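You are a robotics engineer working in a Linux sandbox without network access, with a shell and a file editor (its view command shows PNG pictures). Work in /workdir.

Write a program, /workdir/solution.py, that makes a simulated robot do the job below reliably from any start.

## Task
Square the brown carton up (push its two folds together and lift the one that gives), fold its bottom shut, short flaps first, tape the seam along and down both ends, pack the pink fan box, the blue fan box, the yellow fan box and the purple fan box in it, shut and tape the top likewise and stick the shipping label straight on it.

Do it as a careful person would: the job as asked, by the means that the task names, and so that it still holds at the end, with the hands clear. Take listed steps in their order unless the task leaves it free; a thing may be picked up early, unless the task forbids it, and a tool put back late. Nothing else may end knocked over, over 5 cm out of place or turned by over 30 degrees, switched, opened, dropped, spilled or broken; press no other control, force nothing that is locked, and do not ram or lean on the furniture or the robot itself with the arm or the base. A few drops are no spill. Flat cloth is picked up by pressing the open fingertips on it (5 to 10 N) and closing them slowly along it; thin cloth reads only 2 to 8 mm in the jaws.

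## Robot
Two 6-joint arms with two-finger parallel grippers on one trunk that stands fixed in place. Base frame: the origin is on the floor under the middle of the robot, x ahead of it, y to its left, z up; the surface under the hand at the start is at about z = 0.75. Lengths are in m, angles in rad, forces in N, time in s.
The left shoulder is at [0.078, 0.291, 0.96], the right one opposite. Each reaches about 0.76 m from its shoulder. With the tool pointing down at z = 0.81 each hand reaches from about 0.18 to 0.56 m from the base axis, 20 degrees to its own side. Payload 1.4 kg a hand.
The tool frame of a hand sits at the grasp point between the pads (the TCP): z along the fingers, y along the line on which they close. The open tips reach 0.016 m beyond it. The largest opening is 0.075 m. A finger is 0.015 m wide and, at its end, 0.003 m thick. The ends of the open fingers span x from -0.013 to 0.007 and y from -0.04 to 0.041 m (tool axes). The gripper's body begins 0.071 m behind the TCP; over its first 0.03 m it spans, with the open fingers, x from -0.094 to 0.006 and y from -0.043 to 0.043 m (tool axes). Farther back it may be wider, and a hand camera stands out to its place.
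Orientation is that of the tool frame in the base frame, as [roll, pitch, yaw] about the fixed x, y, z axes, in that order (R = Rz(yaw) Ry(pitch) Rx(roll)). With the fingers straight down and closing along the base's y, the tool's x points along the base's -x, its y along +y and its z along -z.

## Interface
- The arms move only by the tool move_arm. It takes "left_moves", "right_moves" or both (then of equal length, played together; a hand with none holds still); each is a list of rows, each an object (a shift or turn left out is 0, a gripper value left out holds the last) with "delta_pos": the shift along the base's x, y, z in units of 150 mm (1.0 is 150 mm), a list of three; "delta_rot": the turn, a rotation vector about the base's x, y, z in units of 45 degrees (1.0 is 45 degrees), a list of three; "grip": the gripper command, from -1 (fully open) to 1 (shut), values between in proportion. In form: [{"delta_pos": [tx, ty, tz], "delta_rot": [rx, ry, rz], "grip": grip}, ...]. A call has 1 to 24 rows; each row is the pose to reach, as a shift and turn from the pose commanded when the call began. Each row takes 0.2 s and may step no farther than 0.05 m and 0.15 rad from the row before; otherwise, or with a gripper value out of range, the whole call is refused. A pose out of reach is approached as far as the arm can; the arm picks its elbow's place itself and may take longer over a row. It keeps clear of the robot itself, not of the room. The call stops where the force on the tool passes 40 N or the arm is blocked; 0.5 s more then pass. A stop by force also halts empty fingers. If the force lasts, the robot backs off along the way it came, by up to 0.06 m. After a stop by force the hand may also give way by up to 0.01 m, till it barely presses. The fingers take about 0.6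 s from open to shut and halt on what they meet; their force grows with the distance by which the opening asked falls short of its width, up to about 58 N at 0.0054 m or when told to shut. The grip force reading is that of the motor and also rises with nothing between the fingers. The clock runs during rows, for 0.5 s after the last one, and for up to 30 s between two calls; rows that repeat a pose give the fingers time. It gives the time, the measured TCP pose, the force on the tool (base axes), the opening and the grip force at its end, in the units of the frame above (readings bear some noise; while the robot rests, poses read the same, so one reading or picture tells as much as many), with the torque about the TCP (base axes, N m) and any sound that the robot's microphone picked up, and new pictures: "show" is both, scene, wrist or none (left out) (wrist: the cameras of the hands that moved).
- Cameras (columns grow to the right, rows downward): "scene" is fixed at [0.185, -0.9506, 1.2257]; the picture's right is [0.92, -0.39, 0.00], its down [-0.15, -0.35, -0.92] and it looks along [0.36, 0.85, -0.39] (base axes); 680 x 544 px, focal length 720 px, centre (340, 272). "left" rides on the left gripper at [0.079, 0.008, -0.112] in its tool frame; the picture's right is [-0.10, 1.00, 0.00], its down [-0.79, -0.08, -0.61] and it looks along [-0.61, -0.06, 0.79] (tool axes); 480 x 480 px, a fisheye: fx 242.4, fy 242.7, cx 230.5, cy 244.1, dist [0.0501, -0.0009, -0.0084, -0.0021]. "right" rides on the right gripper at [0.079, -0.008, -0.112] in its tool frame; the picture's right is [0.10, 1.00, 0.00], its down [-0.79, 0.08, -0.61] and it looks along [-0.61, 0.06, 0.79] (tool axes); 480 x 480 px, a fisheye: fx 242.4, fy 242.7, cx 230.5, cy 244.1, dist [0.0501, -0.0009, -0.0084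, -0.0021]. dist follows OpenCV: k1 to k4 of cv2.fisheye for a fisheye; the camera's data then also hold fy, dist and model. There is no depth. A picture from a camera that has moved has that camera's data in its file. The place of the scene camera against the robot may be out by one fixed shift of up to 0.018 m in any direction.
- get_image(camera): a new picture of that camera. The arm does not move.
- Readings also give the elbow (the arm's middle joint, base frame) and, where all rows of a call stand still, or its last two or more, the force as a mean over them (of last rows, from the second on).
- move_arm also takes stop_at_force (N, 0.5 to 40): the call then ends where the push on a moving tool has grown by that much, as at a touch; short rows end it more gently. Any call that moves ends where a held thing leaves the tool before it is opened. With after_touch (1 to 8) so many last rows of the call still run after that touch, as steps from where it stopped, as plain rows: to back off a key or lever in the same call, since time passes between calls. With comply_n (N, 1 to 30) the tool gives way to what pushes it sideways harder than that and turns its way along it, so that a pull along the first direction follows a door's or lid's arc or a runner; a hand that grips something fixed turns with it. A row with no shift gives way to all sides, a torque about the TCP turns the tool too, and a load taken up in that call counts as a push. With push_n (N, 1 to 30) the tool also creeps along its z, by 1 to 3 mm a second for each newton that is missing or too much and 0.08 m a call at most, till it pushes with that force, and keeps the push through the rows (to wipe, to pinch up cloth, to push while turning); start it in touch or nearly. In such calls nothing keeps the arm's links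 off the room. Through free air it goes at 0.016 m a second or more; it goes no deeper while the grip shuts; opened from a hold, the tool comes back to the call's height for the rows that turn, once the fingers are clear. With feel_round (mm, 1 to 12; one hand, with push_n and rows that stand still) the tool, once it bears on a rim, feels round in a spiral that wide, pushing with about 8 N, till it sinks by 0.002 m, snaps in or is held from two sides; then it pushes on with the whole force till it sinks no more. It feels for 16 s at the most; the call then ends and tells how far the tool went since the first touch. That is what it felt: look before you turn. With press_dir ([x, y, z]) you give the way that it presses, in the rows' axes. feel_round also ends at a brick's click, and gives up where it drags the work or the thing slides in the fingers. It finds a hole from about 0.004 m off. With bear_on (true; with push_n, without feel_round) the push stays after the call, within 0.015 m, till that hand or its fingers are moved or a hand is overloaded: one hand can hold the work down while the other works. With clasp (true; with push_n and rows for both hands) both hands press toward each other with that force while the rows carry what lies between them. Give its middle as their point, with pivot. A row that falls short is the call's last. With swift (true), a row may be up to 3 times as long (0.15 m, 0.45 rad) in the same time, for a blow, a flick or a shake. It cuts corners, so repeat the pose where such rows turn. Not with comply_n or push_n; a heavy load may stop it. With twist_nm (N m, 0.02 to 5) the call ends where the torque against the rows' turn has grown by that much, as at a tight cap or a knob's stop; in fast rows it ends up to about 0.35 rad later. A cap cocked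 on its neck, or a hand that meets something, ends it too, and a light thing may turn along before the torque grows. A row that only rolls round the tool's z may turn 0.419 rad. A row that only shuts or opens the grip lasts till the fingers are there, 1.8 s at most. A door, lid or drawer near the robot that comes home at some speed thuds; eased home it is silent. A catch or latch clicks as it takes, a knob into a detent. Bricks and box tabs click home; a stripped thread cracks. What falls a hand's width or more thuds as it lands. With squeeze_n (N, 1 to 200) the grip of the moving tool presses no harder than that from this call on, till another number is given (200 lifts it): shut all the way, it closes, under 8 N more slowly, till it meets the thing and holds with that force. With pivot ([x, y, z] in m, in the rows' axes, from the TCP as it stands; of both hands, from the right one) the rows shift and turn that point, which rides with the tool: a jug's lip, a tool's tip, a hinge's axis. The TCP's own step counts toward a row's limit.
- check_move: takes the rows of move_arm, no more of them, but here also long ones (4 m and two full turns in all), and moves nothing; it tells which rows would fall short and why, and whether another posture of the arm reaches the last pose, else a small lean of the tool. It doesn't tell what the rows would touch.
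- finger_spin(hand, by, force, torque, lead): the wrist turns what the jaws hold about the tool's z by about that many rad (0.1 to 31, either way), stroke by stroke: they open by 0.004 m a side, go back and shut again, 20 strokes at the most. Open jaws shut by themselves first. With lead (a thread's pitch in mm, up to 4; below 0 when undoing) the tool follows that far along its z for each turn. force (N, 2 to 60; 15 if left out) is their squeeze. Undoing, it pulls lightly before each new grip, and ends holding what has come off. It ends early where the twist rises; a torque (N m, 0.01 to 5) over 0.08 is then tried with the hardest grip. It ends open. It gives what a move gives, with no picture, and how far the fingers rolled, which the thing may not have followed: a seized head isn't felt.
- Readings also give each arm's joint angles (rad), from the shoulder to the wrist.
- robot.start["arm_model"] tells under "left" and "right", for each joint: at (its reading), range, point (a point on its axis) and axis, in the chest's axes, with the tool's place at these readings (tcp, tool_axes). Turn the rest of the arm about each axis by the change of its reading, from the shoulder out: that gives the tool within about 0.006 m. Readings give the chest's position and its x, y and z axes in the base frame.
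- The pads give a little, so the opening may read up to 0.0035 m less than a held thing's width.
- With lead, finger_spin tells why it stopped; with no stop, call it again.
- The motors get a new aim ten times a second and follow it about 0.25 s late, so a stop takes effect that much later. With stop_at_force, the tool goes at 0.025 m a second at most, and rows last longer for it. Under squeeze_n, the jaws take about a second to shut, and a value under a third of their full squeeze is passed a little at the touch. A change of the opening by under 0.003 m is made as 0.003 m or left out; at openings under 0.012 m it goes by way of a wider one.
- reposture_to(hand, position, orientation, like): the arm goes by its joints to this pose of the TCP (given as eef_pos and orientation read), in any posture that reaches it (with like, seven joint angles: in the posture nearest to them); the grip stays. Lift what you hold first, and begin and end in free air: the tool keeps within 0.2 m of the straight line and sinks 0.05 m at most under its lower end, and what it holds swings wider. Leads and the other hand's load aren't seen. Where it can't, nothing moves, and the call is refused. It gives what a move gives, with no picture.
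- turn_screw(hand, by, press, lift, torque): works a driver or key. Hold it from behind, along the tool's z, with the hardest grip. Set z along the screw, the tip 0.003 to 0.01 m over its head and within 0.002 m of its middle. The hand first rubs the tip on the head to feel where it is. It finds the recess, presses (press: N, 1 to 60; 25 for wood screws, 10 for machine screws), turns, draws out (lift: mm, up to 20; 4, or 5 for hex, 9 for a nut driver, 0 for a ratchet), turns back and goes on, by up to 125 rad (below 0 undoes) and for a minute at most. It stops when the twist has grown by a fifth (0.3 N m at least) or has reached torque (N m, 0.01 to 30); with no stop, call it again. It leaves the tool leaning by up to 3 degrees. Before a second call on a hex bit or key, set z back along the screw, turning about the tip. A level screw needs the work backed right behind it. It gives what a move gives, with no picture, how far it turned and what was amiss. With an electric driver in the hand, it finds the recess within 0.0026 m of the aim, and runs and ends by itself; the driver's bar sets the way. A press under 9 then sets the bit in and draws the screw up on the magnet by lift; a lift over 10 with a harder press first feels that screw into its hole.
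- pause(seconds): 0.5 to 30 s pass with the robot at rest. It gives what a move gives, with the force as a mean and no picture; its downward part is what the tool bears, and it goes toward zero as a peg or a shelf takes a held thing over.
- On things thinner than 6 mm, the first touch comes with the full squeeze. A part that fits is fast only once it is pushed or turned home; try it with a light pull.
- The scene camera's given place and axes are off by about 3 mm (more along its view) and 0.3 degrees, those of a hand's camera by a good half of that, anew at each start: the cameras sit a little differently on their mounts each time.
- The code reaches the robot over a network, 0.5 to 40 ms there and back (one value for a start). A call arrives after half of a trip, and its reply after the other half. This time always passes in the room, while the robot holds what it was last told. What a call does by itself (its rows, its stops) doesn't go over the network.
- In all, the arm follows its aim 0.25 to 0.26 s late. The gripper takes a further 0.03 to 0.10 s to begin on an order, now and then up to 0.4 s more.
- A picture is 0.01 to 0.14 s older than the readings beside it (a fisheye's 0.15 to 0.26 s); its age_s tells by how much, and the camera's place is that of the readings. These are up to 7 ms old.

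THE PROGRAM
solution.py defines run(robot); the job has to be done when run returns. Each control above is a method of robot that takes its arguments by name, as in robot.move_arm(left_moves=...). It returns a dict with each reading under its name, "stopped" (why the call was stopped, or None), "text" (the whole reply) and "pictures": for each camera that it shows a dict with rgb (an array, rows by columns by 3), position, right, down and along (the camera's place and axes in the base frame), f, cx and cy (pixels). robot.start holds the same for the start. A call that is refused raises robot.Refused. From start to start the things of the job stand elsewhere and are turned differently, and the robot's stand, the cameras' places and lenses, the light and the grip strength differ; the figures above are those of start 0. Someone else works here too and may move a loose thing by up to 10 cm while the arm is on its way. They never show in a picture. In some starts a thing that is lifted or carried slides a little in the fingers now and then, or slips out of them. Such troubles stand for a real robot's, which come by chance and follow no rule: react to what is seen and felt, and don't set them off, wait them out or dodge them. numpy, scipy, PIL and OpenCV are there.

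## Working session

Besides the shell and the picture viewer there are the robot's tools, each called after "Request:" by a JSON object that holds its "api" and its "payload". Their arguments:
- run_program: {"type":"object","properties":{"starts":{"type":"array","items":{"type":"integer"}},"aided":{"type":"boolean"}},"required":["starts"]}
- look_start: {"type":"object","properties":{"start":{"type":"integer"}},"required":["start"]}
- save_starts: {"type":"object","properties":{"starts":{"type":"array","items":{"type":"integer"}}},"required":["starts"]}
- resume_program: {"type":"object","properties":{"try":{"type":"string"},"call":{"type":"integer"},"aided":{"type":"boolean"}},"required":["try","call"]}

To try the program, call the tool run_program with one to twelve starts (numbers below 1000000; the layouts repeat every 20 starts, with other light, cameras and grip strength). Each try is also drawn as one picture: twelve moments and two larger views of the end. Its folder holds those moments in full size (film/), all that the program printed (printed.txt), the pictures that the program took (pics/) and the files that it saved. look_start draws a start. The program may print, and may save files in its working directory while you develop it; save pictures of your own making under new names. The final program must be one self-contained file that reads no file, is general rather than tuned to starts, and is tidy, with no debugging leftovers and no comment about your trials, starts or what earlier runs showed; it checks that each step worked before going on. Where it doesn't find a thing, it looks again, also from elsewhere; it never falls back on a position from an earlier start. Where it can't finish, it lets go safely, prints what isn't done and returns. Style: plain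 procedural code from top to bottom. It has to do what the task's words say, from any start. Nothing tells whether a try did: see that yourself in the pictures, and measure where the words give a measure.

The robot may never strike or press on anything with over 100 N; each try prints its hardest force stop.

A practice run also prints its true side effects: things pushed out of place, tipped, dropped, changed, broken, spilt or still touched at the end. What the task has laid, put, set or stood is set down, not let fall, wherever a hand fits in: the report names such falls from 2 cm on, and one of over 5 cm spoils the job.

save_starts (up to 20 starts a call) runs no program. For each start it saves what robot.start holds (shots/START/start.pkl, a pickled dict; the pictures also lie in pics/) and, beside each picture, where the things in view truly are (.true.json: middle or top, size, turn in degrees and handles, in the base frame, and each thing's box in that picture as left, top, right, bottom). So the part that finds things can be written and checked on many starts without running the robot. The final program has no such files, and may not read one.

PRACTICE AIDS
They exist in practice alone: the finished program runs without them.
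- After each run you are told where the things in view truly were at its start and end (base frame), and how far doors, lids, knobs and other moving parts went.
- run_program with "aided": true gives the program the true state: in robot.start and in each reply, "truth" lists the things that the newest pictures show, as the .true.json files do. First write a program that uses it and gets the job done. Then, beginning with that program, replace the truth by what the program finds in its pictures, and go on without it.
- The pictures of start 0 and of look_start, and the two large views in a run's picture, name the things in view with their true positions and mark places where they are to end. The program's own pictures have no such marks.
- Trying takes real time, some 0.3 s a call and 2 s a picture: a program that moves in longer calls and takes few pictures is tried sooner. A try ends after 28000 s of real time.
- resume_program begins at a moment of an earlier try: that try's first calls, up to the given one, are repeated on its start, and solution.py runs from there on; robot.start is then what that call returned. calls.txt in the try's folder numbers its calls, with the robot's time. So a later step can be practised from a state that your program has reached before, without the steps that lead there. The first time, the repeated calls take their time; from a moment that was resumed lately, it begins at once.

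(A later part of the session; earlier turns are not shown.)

Request:
{"api": "run_program", "payload": {"starts": [266,267,268,269,270,271,272,273,274,275]}}

```text
start 266: the program ran to its end; ended at 1925 s after 944 calls; force stops 0; side effects: none; picture: runs/085_start266/film.png
truly, at the start (base frame, m): brown carton middle [0.337, -0.079, 0.752], turned -85.0 degrees; pink fan box middle [0.331, 0.144, 0.77], turned -5.0 degrees; brown carton inside top [0.292, -0.082, 0.838], turned -85.0 degrees; blue fan box middle [0.328, 0.228, 0.77], turned -10.0 degrees; yellow fan box middle [0.494, 0.123, 0.77], turned -4.0 degrees; purple fan box middle [0.477, 0.219, 0.77], turned -3.0 degrees; shipping label middle [0.64, -0.327, 0.825], turned -85.0 degrees; brown carton front bottom flap middle [0.243, -0.086, 0.752], turned to 0.0 degrees (shut 90.0, open 0.0); brown carton left wall middle [0.334, -0.044, 0.759], turned to 2.0 degrees (shut 90.0, open 0.0); brown carton left bottom flap middle [0.244, -0.051, 0.759], turned to 0.0 degrees (shut 90.0, open 0.0); brown carton back wall middle [0.351, -0.248, 0.762], turned to 178.0 degrees (shut 90.0, open 0.0); brown carton back bottom flap middle [0.257, -0.256, 0.762], turned to 0.0 degrees (shut 90.0, open 0.0); brown carton front top flap middle [0.43, -0.071, 0.752], turned to 0.0 degrees (shut 90.0, open 0.0); brown carton left top flap middle [0.423, -0.036, 0.759], turned to 0.0 degrees (shut 90.0, open 0.0); brown carton back top flap middle [0.444, -0.24, 0.762], turned to 0.0 degrees (shut 90.0, open 0.0); red tape gun middle [0.399, -0.455, 0.779], turned 17.0 degrees
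truly, at the end (base frame, m): brown carton middle [0.359, -0.212, 0.802], turned 123.0 degrees; brown carton inside top [0.431, -0.164, 0.758], turned 123.0 degrees; shipping label middle [0.464, -0.136, 0.855], turned -147.0 degrees; red tape gun middle [0.415, -0.469, 0.779], turned 32.0 degrees; brown carton front top flap middle [0.395, -0.188, 0.853], turned to 90.1 degrees (shut 90.0, open 0.0); brown carton left top flap middle [0.472, -0.227, 0.849], turned to 90.0 degrees (shut 90.0, open 0.0); brown carton left wall middle [0.497, -0.263, 0.802], turned to 87.7 degrees (shut 90.0, open 0.0); small pink plug middle [0.275, -0.714, 0.754], turned 0.0 degrees; small black plug middle [0.319, -0.714, 0.754], turned 0.0 degrees; small white plug middle [0.363, -0.714, 0.754], turned 0.0 degrees; brown carton front bottom flap middle [0.395, -0.188, 0.752], turned to 90.0 degrees (shut 90.0, open 0.0); small purple plug middle [0.407, -0.714, 0.754], turned 0.0 degrees; brown carton back top flap middle [0.464, -0.134, 0.853], turned to 90.2 degrees (shut 90.0, open 0.0); brown carton right top flap middle [0.388, -0.095, 0.849], turned to 90.2 degrees (shut 90.0, open 0.0); white test fan middle [0.548, -0.71, 0.804], turned -180.0 degrees; brown carton right wall middle [0.362, -0.059, 0.802], turned to 87.7 degrees (shut 90.0, open 0.0)
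truly, parts that move: brown carton front bottom flap turns from 90 (shut) to 0 (open) degrees: 0 at the start, -1.6 to 90.4 on the way, 90 at the end; brown carton left wall turns from 90 (shut) to 0 (open) degrees: 2 at the start, 2 to 135 on the way, 87.7 at the end; brown carton left bottom flap turns from 90 (shut) to 0 (open) degrees: 0 at the start, 0 to 148.8 on the way, 89.7 at the end; brown carton back wall turns from 90 (shut) to 0 (open) degrees: 178 at the start, 45 to 178 on the way, 92.3 at the end; brown carton back bottom flap turns from 90 (shut) to 0 (open) degrees: 0 at the start, -1.9 to 90.5 on the way, 90 at the end; brown carton front top flap turns from 90 (shut) to 0 (open) degrees: 0 at the start, -108.1 to 90.3 on the way, 90.1 at the end; brown carton left top flap turns from 90 (shut) to 0 (open) degrees: 0 at the start, 0 to 97.5 on the way, 90 at the end; brown carton back top flap turns from 90 (shut) to 0 (open) degrees: 0 at the start, -0.7 to 90.3 on the way, 90.2 at the end
The right hand has lost the purple box.
Trouble: the gun is off its way
The carton is packed, taped and labelled.

start 267: the program ran to its end; ended at 1711 s after 832 calls; force stops 0; side effects: none; picture: runs/085_start267/film.png
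truly, at the start (base frame, m): brown carton middle [0.376, -0.057, 0.752], turned -81.0 degrees; pink fan box middle [0.393, 0.149, 0.77], turned 171.0 degrees; brown carton inside top [0.332, -0.064, 0.838], turned -81.0 degrees; blue fan box middle [0.352, 0.269, 0.77], turned 172.0 degrees; yellow fan box middle [0.578, 0.168, 0.77], turned -1.0 degrees; purple fan box middle [0.614, -0.007, 0.77], turned -91.0 degrees; shipping label middle [0.702, -0.299, 0.825], turned -86.0 degrees; brown carton back bottom flap middle [0.309, -0.239, 0.762], turned to 0.0 degrees (shut 90.0, open 0.0); brown carton front bottom flap middle [0.283, -0.071, 0.752], turned to 0.0 degrees (shut 90.0, open 0.0); brown carton left bottom flap middle [0.281, -0.036, 0.759], turned to 0.0 degrees (shut 90.0, open 0.0); brown carton back wall middle [0.402, -0.225, 0.762], turned to 178.0 degrees (shut 90.0, open 0.0); brown carton right bottom flap middle [0.318, -0.273, 0.755], turned to -0.0 degrees (shut 90.0, open 0.0); brown carton left wall middle [0.37, -0.022, 0.759], turned to 2.0 degrees (shut 90.0, open 0.0); brown carton right wall middle [0.407, -0.26, 0.755], turned to 2.0 degrees (shut 90.0, open 0.0); brown carton left top flap middle [0.459, -0.009, 0.759], turned to 0.0 degrees (shut 90.0, open 0.0); brown carton back top flap middle [0.494, -0.211, 0.762], turned to 0.0 degrees (shut 90.0, open 0.0)
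truly, at the end (base frame, m): brown carton middle [0.334, -0.22, 0.802], turned 129.0 degrees; brown carton inside top [0.401, -0.165, 0.758], turned 129.0 degrees; shipping label middle [0.43, -0.134, 0.855], turned -142.0 degrees; brown carton front top flap middle [0.367, -0.193, 0.853], turned to 90.1 degrees (shut 90.0, open 0.0); brown carton left top flap middle [0.447, -0.225, 0.849], turned to 89.9 degrees (shut 90.0, open 0.0); brown carton left wall middle [0.476, -0.257, 0.802], turned to 87.7 degrees (shut 90.0, open 0.0); small pink plug middle [0.325, -0.714, 0.754], turned 0.0 degrees; brown carton front bottom flap middle [0.367, -0.193, 0.752], turned to 90.0 degrees (shut 90.0, open 0.0); small black plug middle [0.369, -0.714, 0.754], turned 0.0 degrees; brown carton back top flap middle [0.431, -0.133, 0.853], turned to 90.2 degrees (shut 90.0, open 0.0); red tape gun middle [0.559, -0.479, 0.779], turned -10.0 degrees; small white plug middle [0.413, -0.714, 0.754], turned 0.0 degrees; brown carton right top flap middle [0.351, -0.1, 0.849], turned to 90.0 degrees (shut 90.0, open 0.0); small purple plug middle [0.457, -0.714, 0.754], turned 0.0 degrees; brown carton right wall middle [0.322, -0.068, 0.802], turned to 87.7 degrees (shut 90.0, open 0.0); brown carton back wall middle [0.464, -0.105, 0.802], turned to 92.3 degrees (shut 90.0, open 0.0)
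truly, parts that move: brown carton back bottom flap turns from 90 (shut) to 0 (open) degrees: 0 at the start, 0 to 90.3 on the way, 90 at the end; brown carton front bottom flap turns from 90 (shut) to 0 (open) degrees: 0 at the start, 0 to 90.3 on the way, 90 at the end; brown carton left bottom flap turns from 90 (shut) to 0 (open) degrees: 0 at the start, 0 to 148.9 on the way, 89.7 at the end; brown carton back wall turns from 90 (shut) to 0 (open) degrees: 178 at the start, 45.1 to 178 on the way, 92.3 at the end; brown carton right bottom flap turns from 90 (shut) to 0 (open) degrees: -0 at the start, -0 to 164.6 on the way, 89.7 at the end; brown carton left wall turns from 90 (shut) to 0 (open) degrees: 2 at the start, 2 to 134.9 on the way, 87.7 at the end; brown carton right wall turns from 90 (shut) to 0 (open) degrees: 2 at the start, 2 to 134.9 on the way, 87.7 at the end; brown carton left top flap turns from 90 (shut) to 0 (open) degrees: 0 at the start, 0 to 97.5 on the way, 89.9 at the end
The carton is packed, taped and labelled.

start 268: the simulator could not run this start; take another

start 269: the program ran to its end; ended at 1663 s after 802 calls; force stops 0; side effects: none; picture: runs/085_start269/film.png
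truly, at the start (base frame, m): brown carton middle [0.34, -0.085, 0.752], turned -68.0 degrees; pink fan box middle [0.429, 0.137, 0.77], turned 171.0 degrees; brown carton inside top [0.299, -0.102, 0.838], turned -68.0 degrees; blue fan box middle [0.276, 0.166, 0.77], turned -23.0 degrees; yellow fan box middle [0.56, 0.081, 0.77], turned -71.0 degrees; purple fan box middle [0.553, 0.249, 0.77], turned -45.0 degrees; shipping label middle [0.68, -0.322, 0.825], turned -119.0 degrees; brown carton front bottom flap middle [0.253, -0.12, 0.752], turned to 0.0 degrees (shut 90.0, open 0.0); brown carton left bottom flap middle [0.244, -0.086, 0.759], turned to 0.0 degrees (shut 90.0, open 0.0); brown carton left wall middle [0.327, -0.052, 0.759], turned to 2.0 degrees (shut 90.0, open 0.0); brown carton back bottom flap middle [0.316, -0.278, 0.762], turned to 0.0 degrees (shut 90.0, open 0.0); brown carton back wall middle [0.404, -0.243, 0.762], turned to 178.0 degrees (shut 90.0, open 0.0); brown carton left top flap middle [0.411, -0.019, 0.759], turned to 0.0 degrees (shut 90.0, open 0.0); brown carton front top flap middle [0.427, -0.05, 0.752], turned to 0.0 degrees (shut 90.0, open 0.0); brown carton back top flap middle [0.491, -0.208, 0.762], turned to 0.0 degrees (shut 90.0, open 0.0); red tape gun middle [0.391, -0.464, 0.779], turned -1.0 degrees
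truly, at the end (base frame, m): brown carton middle [0.341, -0.225, 0.802], turned 131.0 degrees; brown carton inside top [0.406, -0.168, 0.758], turned 131.0 degrees; shipping label middle [0.371, -0.195, 0.855], turned -139.0 degrees; red tape gun middle [0.392, -0.464, 0.779], turned 1.0 degrees; brown carton front top flap middle [0.373, -0.197, 0.853], turned to 90.2 degrees (shut 90.0, open 0.0); brown carton left top flap middle [0.454, -0.226, 0.849], turned to 89.9 degrees (shut 90.0, open 0.0); brown carton left wall middle [0.484, -0.257, 0.802], turned to 87.7 degrees (shut 90.0, open 0.0); small pink plug middle [0.275, -0.714, 0.754], turned 0.0 degrees; small black plug middle [0.319, -0.714, 0.754], turned 0.0 degrees; brown carton front bottom flap middle [0.373, -0.197, 0.752], turned to 90.0 degrees (shut 90.0, open 0.0); small white plug middle [0.363, -0.714, 0.754], turned 0.0 degrees; brown carton back top flap middle [0.434, -0.135, 0.853], turned to 90.0 degrees (shut 90.0, open 0.0); small purple plug middle [0.407, -0.714, 0.754], turned 0.0 degrees; brown carton right top flap middle [0.353, -0.105, 0.849], turned to 90.2 degrees (shut 90.0, open 0.0); brown carton right wall middle [0.324, -0.074, 0.802], turned to 87.7 degrees (shut 90.0, open 0.0); brown carton back bottom flap middle [0.434, -0.135, 0.752], turned to 90.0 degrees (shut 90.0, open 0.0)
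truly, parts that move: brown carton front bottom flap turns from 90 (shut) to 0 (open) degrees: 0 at the start, -2.5 to 90.3 on the way, 90 at the end; brown carton left bottom flap turns from 90 (shut) to 0 (open) degrees: 0 at the start, 0 to 148 on the way, 89.7 at the end; brown carton left wall turns from 90 (shut) to 0 (open) degrees: 2 at the start, 2 to 135 on the way, 87.7 at the end; brown carton back bottom flap turns from 90 (shut) to 0 (open) degrees: 0 at the start, -2.5 to 90.4 on the way, 90 at the end; brown carton back wall turns from 90 (shut) to 0 (open) degrees: 178 at the start, 45 to 178 on the way, 92.3 at the end; brown carton left top flap turns from 90 (shut) to 0 (open) degrees: 0 at the start, 0 to 97.4 on the way, 89.9 at the end; brown carton front top flap turns from 90 (shut) to 0 (open) degrees: 0 at the start, -107.2 to 90.3 on the way, 90.2 at the end; brown carton back top flap turns from 90 (shut) to 0 (open) degrees: 0 at the start, -1 to 90.3 on the way, 90 at the end
The carton is packed, taped and labelled.

start 270: the program ran to its end; ended at 1769 s after 867 calls; force stops 0; side effects: none; picture: runs/085_start270/film.png
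truly, at the start (base frame, m): brown carton middle [0.421, -0.031, 0.752], turned -96.0 degrees; pink fan box middle [0.337, 0.195, 0.77], turned 4.0 degrees; brown carton inside top [0.376, -0.027, 0.838], turned -96.0 degrees; blue fan box middle [0.51, 0.236, 0.77], turned 23.0 degrees; yellow fan box middle [0.634, 0.054, 0.77], turned -28.0 degrees; purple fan box middle [0.65, 0.192, 0.77], turned 79.0 degrees; shipping label middle [0.716, -0.307, 0.825], turned -120.0 degrees; brown carton front bottom flap middle [0.327, -0.022, 0.752], turned to 0.0 degrees (shut 90.0, open 0.0); brown carton left bottom flap middle [0.335, 0.013, 0.759], turned to 0.0 degrees (shut 90.0, open 0.0); brown carton back bottom flap middle [0.31, -0.191, 0.762], turned to 0.0 degrees (shut 90.0, open 0.0); brown carton left wall middle [0.424, 0.004, 0.759], turned to 2.0 degrees (shut 90.0, open 0.0); brown carton back wall middle [0.404, -0.2, 0.762], turned to 178.0 degrees (shut 90.0, open 0.0); brown carton left top flap middle [0.514, -0.005, 0.759], turned to 0.0 degrees (shut 90.0, open 0.0); brown carton front top flap middle [0.514, -0.04, 0.752], turned to 0.0 degrees (shut 90.0, open 0.0); brown carton back top flap middle [0.497, -0.209, 0.762], turned to 0.0 degrees (shut 90.0, open 0.0)
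truly, at the end (base frame, m): brown carton middle [0.319, -0.221, 0.802], turned 130.0 degrees; brown carton inside top [0.386, -0.165, 0.758], turned 130.0 degrees; shipping label middle [0.403, -0.149, 0.855], turned -142.0 degrees; brown carton front top flap middle [0.352, -0.193, 0.853], turned to 90.0 degrees (shut 90.0, open 0.0); brown carton left top flap middle [0.433, -0.224, 0.849], turned to 89.9 degrees (shut 90.0, open 0.0); red tape gun middle [0.476, -0.438, 0.779], turned -2.0 degrees; small pink plug middle [0.325, -0.664, 0.754], turned 0.0 degrees; brown carton left wall middle [0.462, -0.256, 0.802], turned to 87.8 degrees (shut 90.0, open 0.0); small black plug middle [0.369, -0.664, 0.754], turned 0.0 degrees; small white plug middle [0.413, -0.664, 0.754], turned 0.0 degrees; brown carton front bottom flap middle [0.352, -0.193, 0.752], turned to 90.0 degrees (shut 90.0, open 0.0); small purple plug middle [0.457, -0.664, 0.754], turned 0.0 degrees; brown carton back top flap middle [0.415, -0.132, 0.853], turned to 90.2 degrees (shut 90.0, open 0.0); brown carton right top flap middle [0.334, -0.101, 0.849], turned to 90.4 degrees (shut 90.0, open 0.0); brown carton right wall middle [0.305, -0.069, 0.802], turned to 87.8 degrees (shut 90.0, open 0.0); brown carton back wall middle [0.448, -0.104, 0.802], turned to 92.2 degrees (shut 90.0, open 0.0)
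truly, parts that move: brown carton front bottom flap turns from 90 (shut) to 0 (open) degrees: 0 at the start, -2.7 to 90.3 on the way, 90 at the end; brown carton left bottom flap turns from 90 (shut) to 0 (open) degrees: 0 at the start, 0 to 148.5 on the way, 89.7 at the end; brown carton back bottom flap turns from 90 (shut) to 0 (open) degrees: 0 at the start, -2.6 to 90.4 on the way, 90 at the end; brown carton left wall turns from 90 (shut) to 0 (open) degrees: 2 at the start, 2 to 134.1 on the way, 87.8 at the end; brown carton back wall turns from 90 (shut) to 0 (open) degrees: 178 at the start, 45.9 to 178 on the way, 92.2 at the end; brown carton left top flap turns from 90 (shut) to 0 (open) degrees: 0 at the start, 0 to 97.6 on the way, 89.9 at the end; brown carton front top flap turns from 90 (shut) to 0 (open) degrees: 0 at the start, -110.1 to 90.3 on the way, 90 at the end; brown carton back top flap turns from 90 (shut) to 0 (open) degrees: 0 at the start, -1.7 to 90.3 on the way, 90.2 at the end
The carton is packed, taped and labelled.

start 271: the program ran to its end; ended at 1706 s after 846 calls; force stops 0; side effects: none; picture: runs/085_start271/film.png
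truly, at the start (base frame, m): brown carton middle [0.409, 0.025, 0.752], turned -57.0 degrees; pink fan box middle [0.342, 0.241, 0.77], turned 30.0 degrees; brown carton inside top [0.371, 0.001, 0.838], turned -57.0 degrees; blue fan box middle [0.366, 0.363, 0.77], turned -3.0 degrees; yellow fan box middle [0.632, 0.202, 0.77], turned -143.0 degrees; purple fan box middle [0.509, 0.319, 0.77], turned 3.0 degrees; shipping label middle [0.743, -0.209, 0.825], turned -74.0 degrees; brown carton left bottom flap middle [0.314, 0.006, 0.759], turned to 0.0 degrees (shut 90.0, open 0.0); brown carton front bottom flap middle [0.33, -0.026, 0.752], turned to 0.0 degrees (shut 90.0, open 0.0); brown carton left wall middle [0.39, 0.055, 0.759], turned to 2.0 degrees (shut 90.0, open 0.0); brown carton back bottom flap middle [0.422, -0.168, 0.762], turned to 0.0 degrees (shut 90.0, open 0.0); brown carton right bottom flap middle [0.444, -0.196, 0.755], turned to -0.0 degrees (shut 90.0, open 0.0); brown carton back wall middle [0.501, -0.118, 0.762], turned to 178.0 degrees (shut 90.0, open 0.0); brown carton left top flap middle [0.466, 0.103, 0.759], turned to 0.0 degrees (shut 90.0, open 0.0); brown carton front top flap middle [0.488, 0.076, 0.752], turned to 0.0 degrees (shut 90.0, open 0.0); brown carton right wall middle [0.52, -0.147, 0.755], turned to 2.0 degrees (shut 90.0, open 0.0)
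truly, at the end (base frame, m): brown carton middle [0.347, -0.225, 0.802], turned 131.0 degrees; brown carton inside top [0.413, -0.169, 0.758], turned 131.0 degrees; shipping label middle [0.443, -0.14, 0.855], turned -139.0 degrees; small pink plug middle [0.325, -0.614, 0.754], turned 0.0 degrees; small black plug middle [0.369, -0.614, 0.754], turned 0.0 degrees; brown carton front top flap middle [0.38, -0.197, 0.853], turned to 90.1 degrees (shut 90.0, open 0.0); red tape gun middle [0.473, -0.392, 0.779], turned 26.0 degrees; small white plug middle [0.413, -0.614, 0.754], turned 0.0 degrees; brown carton left top flap middle [0.461, -0.227, 0.849], turned to 90.0 degrees (shut 90.0, open 0.0); small purple plug middle [0.457, -0.614, 0.754], turned 0.0 degrees; brown carton left wall middle [0.49, -0.259, 0.802], turned to 87.7 degrees (shut 90.0, open 0.0); brown carton front bottom flap middle [0.38, -0.197, 0.752], turned to 90.0 degrees (shut 90.0, open 0.0); brown carton back top flap middle [0.441, -0.136, 0.853], turned to 90.3 degrees (shut 90.0, open 0.0); brown carton right top flap middle [0.36, -0.106, 0.849], turned to 90.1 degrees (shut 90.0, open 0.0); white test fan middle [0.598, -0.61, 0.804], turned -180.0 degrees; brown carton right wall middle [0.331, -0.074, 0.802], turned to 87.7 degrees (shut 90.0, open 0.0)
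truly, parts that move: brown carton left bottom flap turns from 90 (shut) to 0 (open) degrees: 0 at the start, 0 to 148.3 on the way, 89.7 at the end; brown carton front bottom flap turns from 90 (shut) to 0 (open) degrees: 0 at the start, -3.6 to 90.4 on the way, 90 at the end; brown carton left wall turns from 90 (shut) to 0 (open) degrees: 2 at the start, 2 to 132.5 on the way, 87.7 at the end; brown carton back bottom flap turns from 90 (shut) to 0 (open) degrees: 0 at the start, -3.6 to 90.5 on the way, 90 at the end; brown carton right bottom flap turns from 90 (shut) to 0 (open) degrees: -0 at the start, -0 to 166 on the way, 89.7 at the end; brown carton back wall turns from 90 (shut) to 0 (open) degrees: 178 at the start, 47.5 to 178 on the way, 92.3 at the end; brown carton left top flap turns from 90 (shut) to 0 (open) degrees: 0 at the start, 0 to 97.5 on the way, 90 at the end; brown carton front top flap turns from 90 (shut) to 0 (open) degrees: 0 at the start, -111.5 to 90.3 on the way, 90.1 at the end
The carton is packed, taped and labelled.

start 272: the program ran to its end; ended at 1767 s after 854 calls; force stops 0; side effects: none; picture: runs/085_start272/film.png
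truly, at the start (base frame, m): brown carton middle [0.317, -0.084, 0.752], turned -86.0 degrees; pink fan box middle [0.533, 0.001, 0.77], turned -136.0 degrees; brown carton inside top [0.273, -0.087, 0.838], turned -86.0 degrees; blue fan box middle [0.269, 0.178, 0.77], turned -11.0 degrees; yellow fan box middle [0.519, -0.176, 0.77], turned 111.0 degrees; purple fan box middle [0.45, 0.177, 0.77], turned 40.0 degrees; shipping label middle [0.598, -0.394, 0.825], turned -85.0 degrees; brown carton back wall middle [0.328, -0.254, 0.762], turned to 178.0 degrees (shut 90.0, open 0.0); brown carton back top flap middle [0.421, -0.248, 0.762], turned to 0.0 degrees (shut 90.0, open 0.0); brown carton right wall middle [0.33, -0.289, 0.755], turned to 2.0 degrees (shut 90.0, open 0.0); brown carton back bottom flap middle [0.234, -0.26, 0.762], turned to 0.0 degrees (shut 90.0, open 0.0); brown carton right top flap middle [0.42, -0.283, 0.755], turned to -0.0 degrees (shut 90.0, open 0.0); brown carton right bottom flap middle [0.24, -0.294, 0.755], turned to -0.0 degrees (shut 90.0, open 0.0); brown carton front top flap middle [0.411, -0.079, 0.752], turned to 0.0 degrees (shut 90.0, open 0.0); brown carton left wall middle [0.315, -0.049, 0.759], turned to 2.0 degrees (shut 90.0, open 0.0); brown carton left top flap middle [0.405, -0.044, 0.759], turned to 0.0 degrees (shut 90.0, open 0.0)
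truly, at the end (base frame, m): brown carton middle [0.339, -0.22, 0.802], turned 130.0 degrees; brown carton inside top [0.406, -0.165, 0.758], turned 130.0 degrees; shipping label middle [0.436, -0.135, 0.855], turned -141.0 degrees; red tape gun middle [0.359, -0.531, 0.779], turned 24.0 degrees; brown carton front top flap middle [0.372, -0.193, 0.853], turned to 90.1 degrees (shut 90.0, open 0.0); brown carton left top flap middle [0.453, -0.224, 0.849], turned to 89.8 degrees (shut 90.0, open 0.0); brown carton left wall middle [0.481, -0.256, 0.802], turned to 87.7 degrees (shut 90.0, open 0.0); brown carton front bottom flap middle [0.372, -0.193, 0.752], turned to 90.0 degrees (shut 90.0, open 0.0); brown carton back top flap middle [0.435, -0.132, 0.853], turned to 90.1 degrees (shut 90.0, open 0.0); brown carton right top flap middle [0.355, -0.101, 0.849], turned to 90.2 degrees (shut 90.0, open 0.0); small black plug middle [0.269, -0.764, 0.754], turned 0.0 degrees; small white plug middle [0.313, -0.764, 0.754], turned 0.0 degrees; small pink plug middle [0.225, -0.764, 0.754], turned 0.0 degrees; small purple plug middle [0.357, -0.764, 0.754], turned 0.0 degrees; label feeder middle [0.623, -0.392, 0.787], turned -85.0 degrees; brown carton right wall middle [0.326, -0.068, 0.802], turned to 87.7 degrees (shut 90.0, open 0.0)
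truly, parts that move: brown carton back wall turns from 90 (shut) to 0 (open) degrees: 178 at the start, 45 to 178 on the way, 92.3 at the end; brown carton back top flap turns from 90 (shut) to 0 (open) degrees: 0 at the start, -0.3 to 90.3 on the way, 90.1 at the end; brown carton right wall turns from 90 (shut) to 0 (open) degrees: 2 at the start, 2 to 135 on the way, 87.7 at the end; brown carton back bottom flap turns from 90 (shut) to 0 (open) degrees: 0 at the start, -1.3 to 90.5 on the way, 90 at the end; brown carton right top flap turns from 90 (shut) to 0 (open) degrees: -0 at the start, -0 to 151.9 on the way, 90.2 at the end; brown carton right bottom flap turns from 90 (shut) to 0 (open) degrees: -0 at the start, -0 to 160.8 on the way, 89.7 at the end; brown carton front top flap turns from 90 (shut) to 0 (open) degrees: 0 at the start, -104.9 to 90.3 on the way, 90.1 at the end; brown carton left wall turns from 90 (shut) to 0 (open) degrees: 2 at the start, 2 to 135 on the way, 87.7 at the end
The left hand has lost the blue box.
The right hand has lost the purple box.
The carton is packed, taped and labelled.

start 273: the program ran to its end; ended at 1733 s after 840 calls; force stops 0; side effects: none; picture: runs/085_start273/film.png
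truly, at the start (base frame, m): brown carton middle [0.343, -0.151, 0.752], turned -102.0 degrees; pink fan box middle [0.369, 0.044, 0.77], turned -9.0 degrees; brown carton inside top [0.299, -0.142, 0.838], turned -102.0 degrees; blue fan box middle [0.404, 0.143, 0.77], turned -7.0 degrees; yellow fan box middle [0.589, -0.082, 0.77], turned -64.0 degrees; purple fan box middle [0.556, 0.098, 0.77], turned 167.0 degrees; shipping label middle [0.64, -0.422, 0.825], turned -95.0 degrees; brown carton back wall middle [0.308, -0.317, 0.762], turned to 178.0 degrees (shut 90.0, open 0.0); brown carton back top flap middle [0.4, -0.336, 0.762], turned to 0.0 degrees (shut 90.0, open 0.0); brown carton front top flap middle [0.434, -0.17, 0.752], turned to 0.0 degrees (shut 90.0, open 0.0); brown carton left wall middle [0.35, -0.117, 0.759], turned to 2.0 degrees (shut 90.0, open 0.0); brown carton left top flap middle [0.438, -0.135, 0.759], turned to 0.0 degrees (shut 90.0, open 0.0); brown carton right wall middle [0.301, -0.352, 0.755], turned to 2.0 degrees (shut 90.0, open 0.0); brown carton right top flap middle [0.389, -0.37, 0.755], turned to -0.0 degrees (shut 90.0, open 0.0); brown carton back bottom flap middle [0.216, -0.298, 0.762], turned to 0.0 degrees (shut 90.0, open 0.0); brown carton front bottom flap middle [0.251, -0.132, 0.752], turned to 0.0 degrees (shut 90.0, open 0.0)
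truly, at the end (base frame, m): brown carton middle [0.34, -0.221, 0.802], turned 131.0 degrees; brown carton inside top [0.406, -0.164, 0.758], turned 131.0 degrees; shipping label middle [0.433, -0.135, 0.855], turned -140.0 degrees; red tape gun middle [0.399, -0.536, 0.779], turned 0.0 degrees; brown carton front top flap middle [0.373, -0.192, 0.853], turned to 90.1 degrees (shut 90.0, open 0.0); brown carton left top flap middle [0.454, -0.222, 0.849], turned to 89.8 degrees (shut 90.0, open 0.0); brown carton left wall middle [0.484, -0.253, 0.802], turned to 87.7 degrees (shut 90.0, open 0.0); brown carton front bottom flap middle [0.373, -0.192, 0.752], turned to 90.0 degrees (shut 90.0, open 0.0); brown carton back top flap middle [0.434, -0.13, 0.853], turned to 90.1 degrees (shut 90.0, open 0.0); brown carton right top flap middle [0.353, -0.101, 0.849], turned to 90.2 degrees (shut 90.0, open 0.0); brown carton right wall middle [0.323, -0.069, 0.802], turned to 87.7 degrees (shut 90.0, open 0.0); brown carton back wall middle [0.467, -0.102, 0.802], turned to 92.3 degrees (shut 90.0, open 0.0); small pink plug middle [0.275, -0.814, 0.754], turned 0.0 degrees; label feeder middle [0.666, -0.425, 0.787], turned -95.0 degrees; small black plug middle [0.319, -0.814, 0.754], turned 0.0 degrees; small white plug middle [0.363, -0.814, 0.754], turned 0.0 degrees
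truly, parts that move: brown carton back wall turns from 90 (shut) to 0 (open) degrees: 178 at the start, 45 to 178 on the way, 92.3 at the end; brown carton back top flap turns from 90 (shut) to 0 (open) degrees: 0 at the start, -0.5 to 90.3 on the way, 90.1 at the end; brown carton front top flap turns from 90 (shut) to 0 (open) degrees: 0 at the start, -106.8 to 90.3 on the way, 90.1 at the end; brown carton left wall turns from 90 (shut) to 0 (open) degrees: 2 at the start, 2 to 135 on the way, 87.7 at the end; brown carton left top flap turns from 90 (shut) to 0 (open) degrees: 0 at the start, 0 to 97.4 on the way, 89.8 at the end; brown carton right wall turns from 90 (shut) to 0 (open) degrees: 2 at the start, 2 to 135 on the way, 87.7 at the end; brown carton right top flap turns from 90 (shut) to 0 (open) degrees: -0 at the start, -0 to 150.3 on the way, 90.2 at the end; brown carton back bottom flap turns from 90 (shut) to 0 (open) degrees: 0 at the start, -2.5 to 90.4 on the way, 90 at the end
The carton is packed, taped and labelled.

start 274: the program ran to its end; ended at 1815 s after 906 calls; force stops 0; side effects: none; picture: runs/085_start274/film.png
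truly, at the start (base frame, m): brown carton middle [0.472, -0.019, 0.752], turned -83.0 degrees; pink fan box middle [0.435, 0.195, 0.77], turned 2.0 degrees; brown carton inside top [0.428, -0.024, 0.838], turned -83.0 degrees; blue fan box middle [0.435, 0.285, 0.77], turned -3.0 degrees; yellow fan box middle [0.69, 0.085, 0.77], turned -109.0 degrees; purple fan box middle [0.594, 0.232, 0.77], turned 20.0 degrees; shipping label middle [0.73, -0.28, 0.825], turned -90.0 degrees; brown carton front bottom flap middle [0.379, -0.03, 0.752], turned to 0.0 degrees (shut 90.0, open 0.0); brown carton back bottom flap middle [0.399, -0.199, 0.762], turned to 0.0 degrees (shut 90.0, open 0.0); brown carton left bottom flap middle [0.378, 0.005, 0.759], turned to 0.0 degrees (shut 90.0, open 0.0); brown carton right bottom flap middle [0.407, -0.233, 0.755], turned to -0.0 degrees (shut 90.0, open 0.0); brown carton back wall middle [0.492, -0.188, 0.762], turned to 178.0 degrees (shut 90.0, open 0.0); brown carton left wall middle [0.468, 0.016, 0.759], turned to 2.0 degrees (shut 90.0, open 0.0); brown carton right wall middle [0.496, -0.223, 0.755], turned to 2.0 degrees (shut 90.0, open 0.0); brown carton front top flap middle [0.565, -0.008, 0.752], turned to 0.0 degrees (shut 90.0, open 0.0); brown carton left top flap middle [0.557, 0.027, 0.759], turned to 0.0 degrees (shut 90.0, open 0.0)
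truly, at the end (base frame, m): brown carton middle [0.358, -0.217, 0.802], turned 130.0 degrees; shipping label middle [0.386, -0.184, 0.855], turned -140.0 degrees; brown carton front top flap middle [0.391, -0.189, 0.853], turned to 90.3 degrees (shut 90.0, open 0.0); brown carton left top flap middle [0.471, -0.22, 0.849], turned to 90.0 degrees (shut 90.0, open 0.0); red tape gun middle [0.512, -0.426, 0.779], turned 13.0 degrees; small pink plug middle [0.375, -0.664, 0.754], turned 0.0 degrees; brown carton left wall middle [0.5, -0.252, 0.802], turned to 87.8 degrees (shut 90.0, open 0.0); small black plug middle [0.419, -0.664, 0.754], turned 0.0 degrees; brown carton front bottom flap middle [0.391, -0.189, 0.752], turned to 90.0 degrees (shut 90.0, open 0.0); small white plug middle [0.463, -0.664, 0.754], turned 0.0 degrees; brown carton back top flap middle [0.453, -0.128, 0.853], turned to 90.0 degrees (shut 90.0, open 0.0); brown carton right top flap middle [0.373, -0.098, 0.849], turned to 90.2 degrees (shut 90.0, open 0.0); small purple plug middle [0.507, -0.664, 0.754], turned 0.0 degrees; brown carton right wall middle [0.344, -0.066, 0.802], turned to 87.8 degrees (shut 90.0, open 0.0); brown carton back wall middle [0.486, -0.101, 0.802], turned to 92.2 degrees (shut 90.0, open 0.0)
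truly, parts that move: brown carton front bottom flap turns from 90 (shut) to 0 (open) degrees: 0 at the start, -0.1 to 90.4 on the way, 90 at the end; brown carton back bottom flap turns from 90 (shut) to 0 (open) degrees: 0 at the start, -0.1 to 90.5 on the way, 90 at the end; brown carton left bottom flap turns from 90 (shut) to 0 (open) degrees: 0 at the start, 0 to 143 on the way, 89.7 at the end; brown carton right bottom flap turns from 90 (shut) to 0 (open) degrees: -0 at the start, -0 to 167.3 on the way, 89.7 at the end; brown carton back wall turns from 90 (shut) to 0 (open) degrees: 178 at the start, 45.3 to 178 on the way, 92.2 at the end; brown carton left wall turns from 90 (shut) to 0 (open) degrees: 2 at the start, 2 to 134.7 on the way, 87.8 at the end; brown carton right wall turns from 90 (shut) to 0 (open) degrees: 2 at the start, 2 to 134.7 on the way, 87.8 at the end; brown carton front top flap turns from 90 (shut) to 0 (open) degrees: 0 at the start, -107.3 to 90.3 on the way, 90.3 at the end
The right hand has lost the gun.
The left hand has lost the pink box.
The right hand has lost the yellow box.
The carton is packed, taped and labelled.

start 275: the program ran to its end; ended at 1819 s after 887 calls; force stops 0; side effects: none; picture: runs/085_start275/film.png
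truly, at the start (base frame, m): pink fan box middle [0.405, 0.237, 0.77], turned -152.0 degrees; brown carton inside top [0.43, 0.055, 0.838], turned -90.0 degrees; blue fan box middle [0.446, 0.362, 0.77], turned 12.0 degrees; yellow fan box middle [0.711, 0.179, 0.77], turned 86.0 degrees; purple fan box middle [0.664, 0.316, 0.77], turned -2.0 degrees; shipping label middle [0.73, -0.23, 0.825], turned -90.0 degrees; brown carton back bottom flap middle [0.381, -0.115, 0.762], turned to 0.0 degrees (shut 90.0, open 0.0); brown carton left bottom flap middle [0.385, 0.09, 0.759], turned to 0.0 degrees (shut 90.0, open 0.0); brown carton right bottom flap middle [0.385, -0.15, 0.755], turned to -0.0 degrees (shut 90.0, open 0.0); brown carton front bottom flap middle [0.381, 0.055, 0.752], turned to 0.0 degrees (shut 90.0, open 0.0); brown carton left wall middle [0.475, 0.09, 0.759], turned to 2.0 degrees (shut 90.0, open 0.0); brown carton back wall middle [0.475, -0.115, 0.762], turned to 178.0 degrees (shut 90.0, open 0.0); brown carton right wall middle [0.475, -0.15, 0.755], turned to 2.0 degrees (shut 90.0, open 0.0); brown carton left top flap middle [0.565, 0.09, 0.759], turned to 0.0 degrees (shut 90.0, open 0.0); brown carton front top flap middle [0.569, 0.055, 0.752], turned to 0.0 degrees (shut 90.0, open 0.0); brown carton back top flap middle [0.569, -0.115, 0.762], turned to 0.0 degrees (shut 90.0, open 0.0)
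truly, at the end (base frame, m): brown carton middle [0.368, -0.221, 0.802], turned 132.0 degrees; shipping label middle [0.397, -0.192, 0.855], turned -139.0 degrees; small pink plug middle [0.375, -0.614, 0.754], turned 0.0 degrees; brown carton front top flap middle [0.4, -0.192, 0.853], turned to 90.2 degrees (shut 90.0, open 0.0); small black plug middle [0.419, -0.614, 0.754], turned 0.0 degrees; brown carton left top flap middle [0.482, -0.22, 0.849], turned to 89.9 degrees (shut 90.0, open 0.0); red tape gun middle [0.515, -0.377, 0.779], turned 12.0 degrees; small white plug middle [0.463, -0.614, 0.754], turned 0.0 degrees; brown carton left wall middle [0.512, -0.251, 0.802], turned to 87.7 degrees (shut 90.0, open 0.0); small purple plug middle [0.507, -0.614, 0.754], turned 0.0 degrees; brown carton front bottom flap middle [0.4, -0.192, 0.752], turned to 90.0 degrees (shut 90.0, open 0.0); brown carton right top flap middle [0.379, -0.101, 0.849], turned to 89.9 degrees (shut 90.0, open 0.0); brown carton back top flap middle [0.461, -0.129, 0.853], turned to 90.0 degrees (shut 90.0, open 0.0); brown carton right wall middle [0.349, -0.07, 0.802], turned to 87.7 degrees (shut 90.0, open 0.0); brown carton back wall middle [0.493, -0.1, 0.802], turned to 92.3 degrees (shut 90.0, open 0.0)
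truly, parts that move: brown carton back bottom flap turns from 90 (shut) to 0 (open) degrees: 0 at the start, -0.5 to 90.5 on the way, 90 at the end; brown carton left bottom flap turns from 90 (shut) to 0 (open) degrees: 0 at the start, 0 to 144.7 on the way, 89.7 at the end; brown carton right bottom flap turns from 90 (shut) to 0 (open) degrees: -0 at the start, -0.1 to 166 on the way, 89.7 at the end; brown carton front bottom flap turns from 90 (shut) to 0 (open) degrees: 0 at the start, 0 to 90.4 on the way, 90 at the end; brown carton left wall turns from 90 (shut) to 0 (open) degrees: 2 at the start, 2 to 135 on the way, 87.7 at the end; brown carton back wall turns from 90 (shut) to 0 (open) degrees: 178 at the start, 45 to 178 on the way, 92.3 at the end; brown carton right wall turns from 90 (shut) to 0 (open) degrees: 2 at the start, 2 to 135 on the way, 87.7 at the end; brown carton left top flap turns from 90 (shut) to 0 (open) degrees: 0 at the start, 0 to 97.5 on the way, 89.9 at the end
The carton is packed, taped and labelled.
```

```bash
cd /workdir; for d in runs/085_*; do echo $d; cat $d/printed.txt; done
```

```text
runs/085_start266
The right hand has lost the purple box.
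Trouble: the gun is off its way
The carton is packed, taped and labelled.
runs/085_start267
The carton is packed, taped and labelled.
runs/085_start268
runs/085_start269
The carton is packed, taped and labelled.
runs/085_start270
The carton is packed, taped and labelled.
runs/085_start271
The carton is packed, taped and labelled.
runs/085_start272
The left hand has lost the blue box.
The right hand has lost the purple box.
The carton is packed, taped and labelled.
runs/085_start273
The carton is packed, taped and labelled.
runs/085_start274
The right hand has lost the gun.
The left hand has lost the pink box.
The right hand has lost the yellow box.
The carton is packed, taped and labelled.
runs/085_start275
The carton is packed, taped and labelled.
```

```bash
cd /workdir && cmp solution.py final_085.py && echo same && rm -f pics/a.png pics/b.png; python3 fin2.py 085; ls -la pics/a.png pics/b.png; cat fin2.py
```

```text
same
runs/085_start266 ['319_left.png', '321_right.png', '919_left.png', '921_right.png']
runs/085_start267 ['304_left.png', '306_right.png', '790_left.png', '793_right.png']
runs/085_start269 ['317_left.png', '319_right.png', '758_left.png', '761_right.png']
runs/085_start270 ['303_left.png', '305_right.png', '819_left.png', '821_right.png']
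runs/085_start271 ['323_left.png', '325_right.png', '800_left.png', '802_right.png']
runs/085_start272 ['330_left.png', '332_right.png', '820_left.png', '822_right.png']
runs/085_start273 ['325_left.png', '327_right.png', '791_left.png', '793_right.png']
runs/085_start274 ['318_left.png', '320_right.png', '857_left.png', '859_right.png']
runs/085_start275 ['385_left.png', '387_right.png', '847_left.png', '849_right.png']
-rw-r--r-- 1 agent agent 4884889 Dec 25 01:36 pics/a.png
-rw-r--r-- 1 agent agent 2588969 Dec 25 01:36 pics/b.png
import sys,glob,cv2,numpy as np,os
rows=[]
for run in sorted(glob.glob(f'runs/{sys.argv[1]}*')):
    if 'The carton is packed' not in open(run+'/printed.txt').read(): continue
    P=sorted((int(os.path.basename(f).split('_')[0]),f) for f in glob.glob(run+'/pics/*.png') if 'scene' not in f)
    gaps=[k for k in range(1,len(P)-4) if 28<=P[k][0]-P[k-1][0] and 'right' in P[k][1] and 'right' in P[k-1][1] and any('left' in p[1] for p in P[k+1:k+4])]
    sel=[]
    for k in gaps:
        L=[j for j in range(k,min(len(P),k+12)) if 'left' in P[j][1]]
        sel+=[P[L[2]][1],P[L[2]+1][1]]
    print(run,[os.path.basename(s) for s in sel])
    sel=sel[:2]+sel[-2:]+[P[-2][1],P[-1][1]]
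    ims=[cv2.imread(f)[40:340,80:380].copy() for f in sel]
    for im,f in zip(ims,sel): cv2.putText(im,run[-3:]+' '+os.path.basename(f)[:-4],(5,15),0,.45,(0,255,255),1)
    rows.append(np.hstack(ims))
cv2.imwrite('pics/a.png',np.vstack(rows[:6]))
if rows[6:]: cv2.imwrite('pics/b.png',np.vstack(rows[6:]))
```

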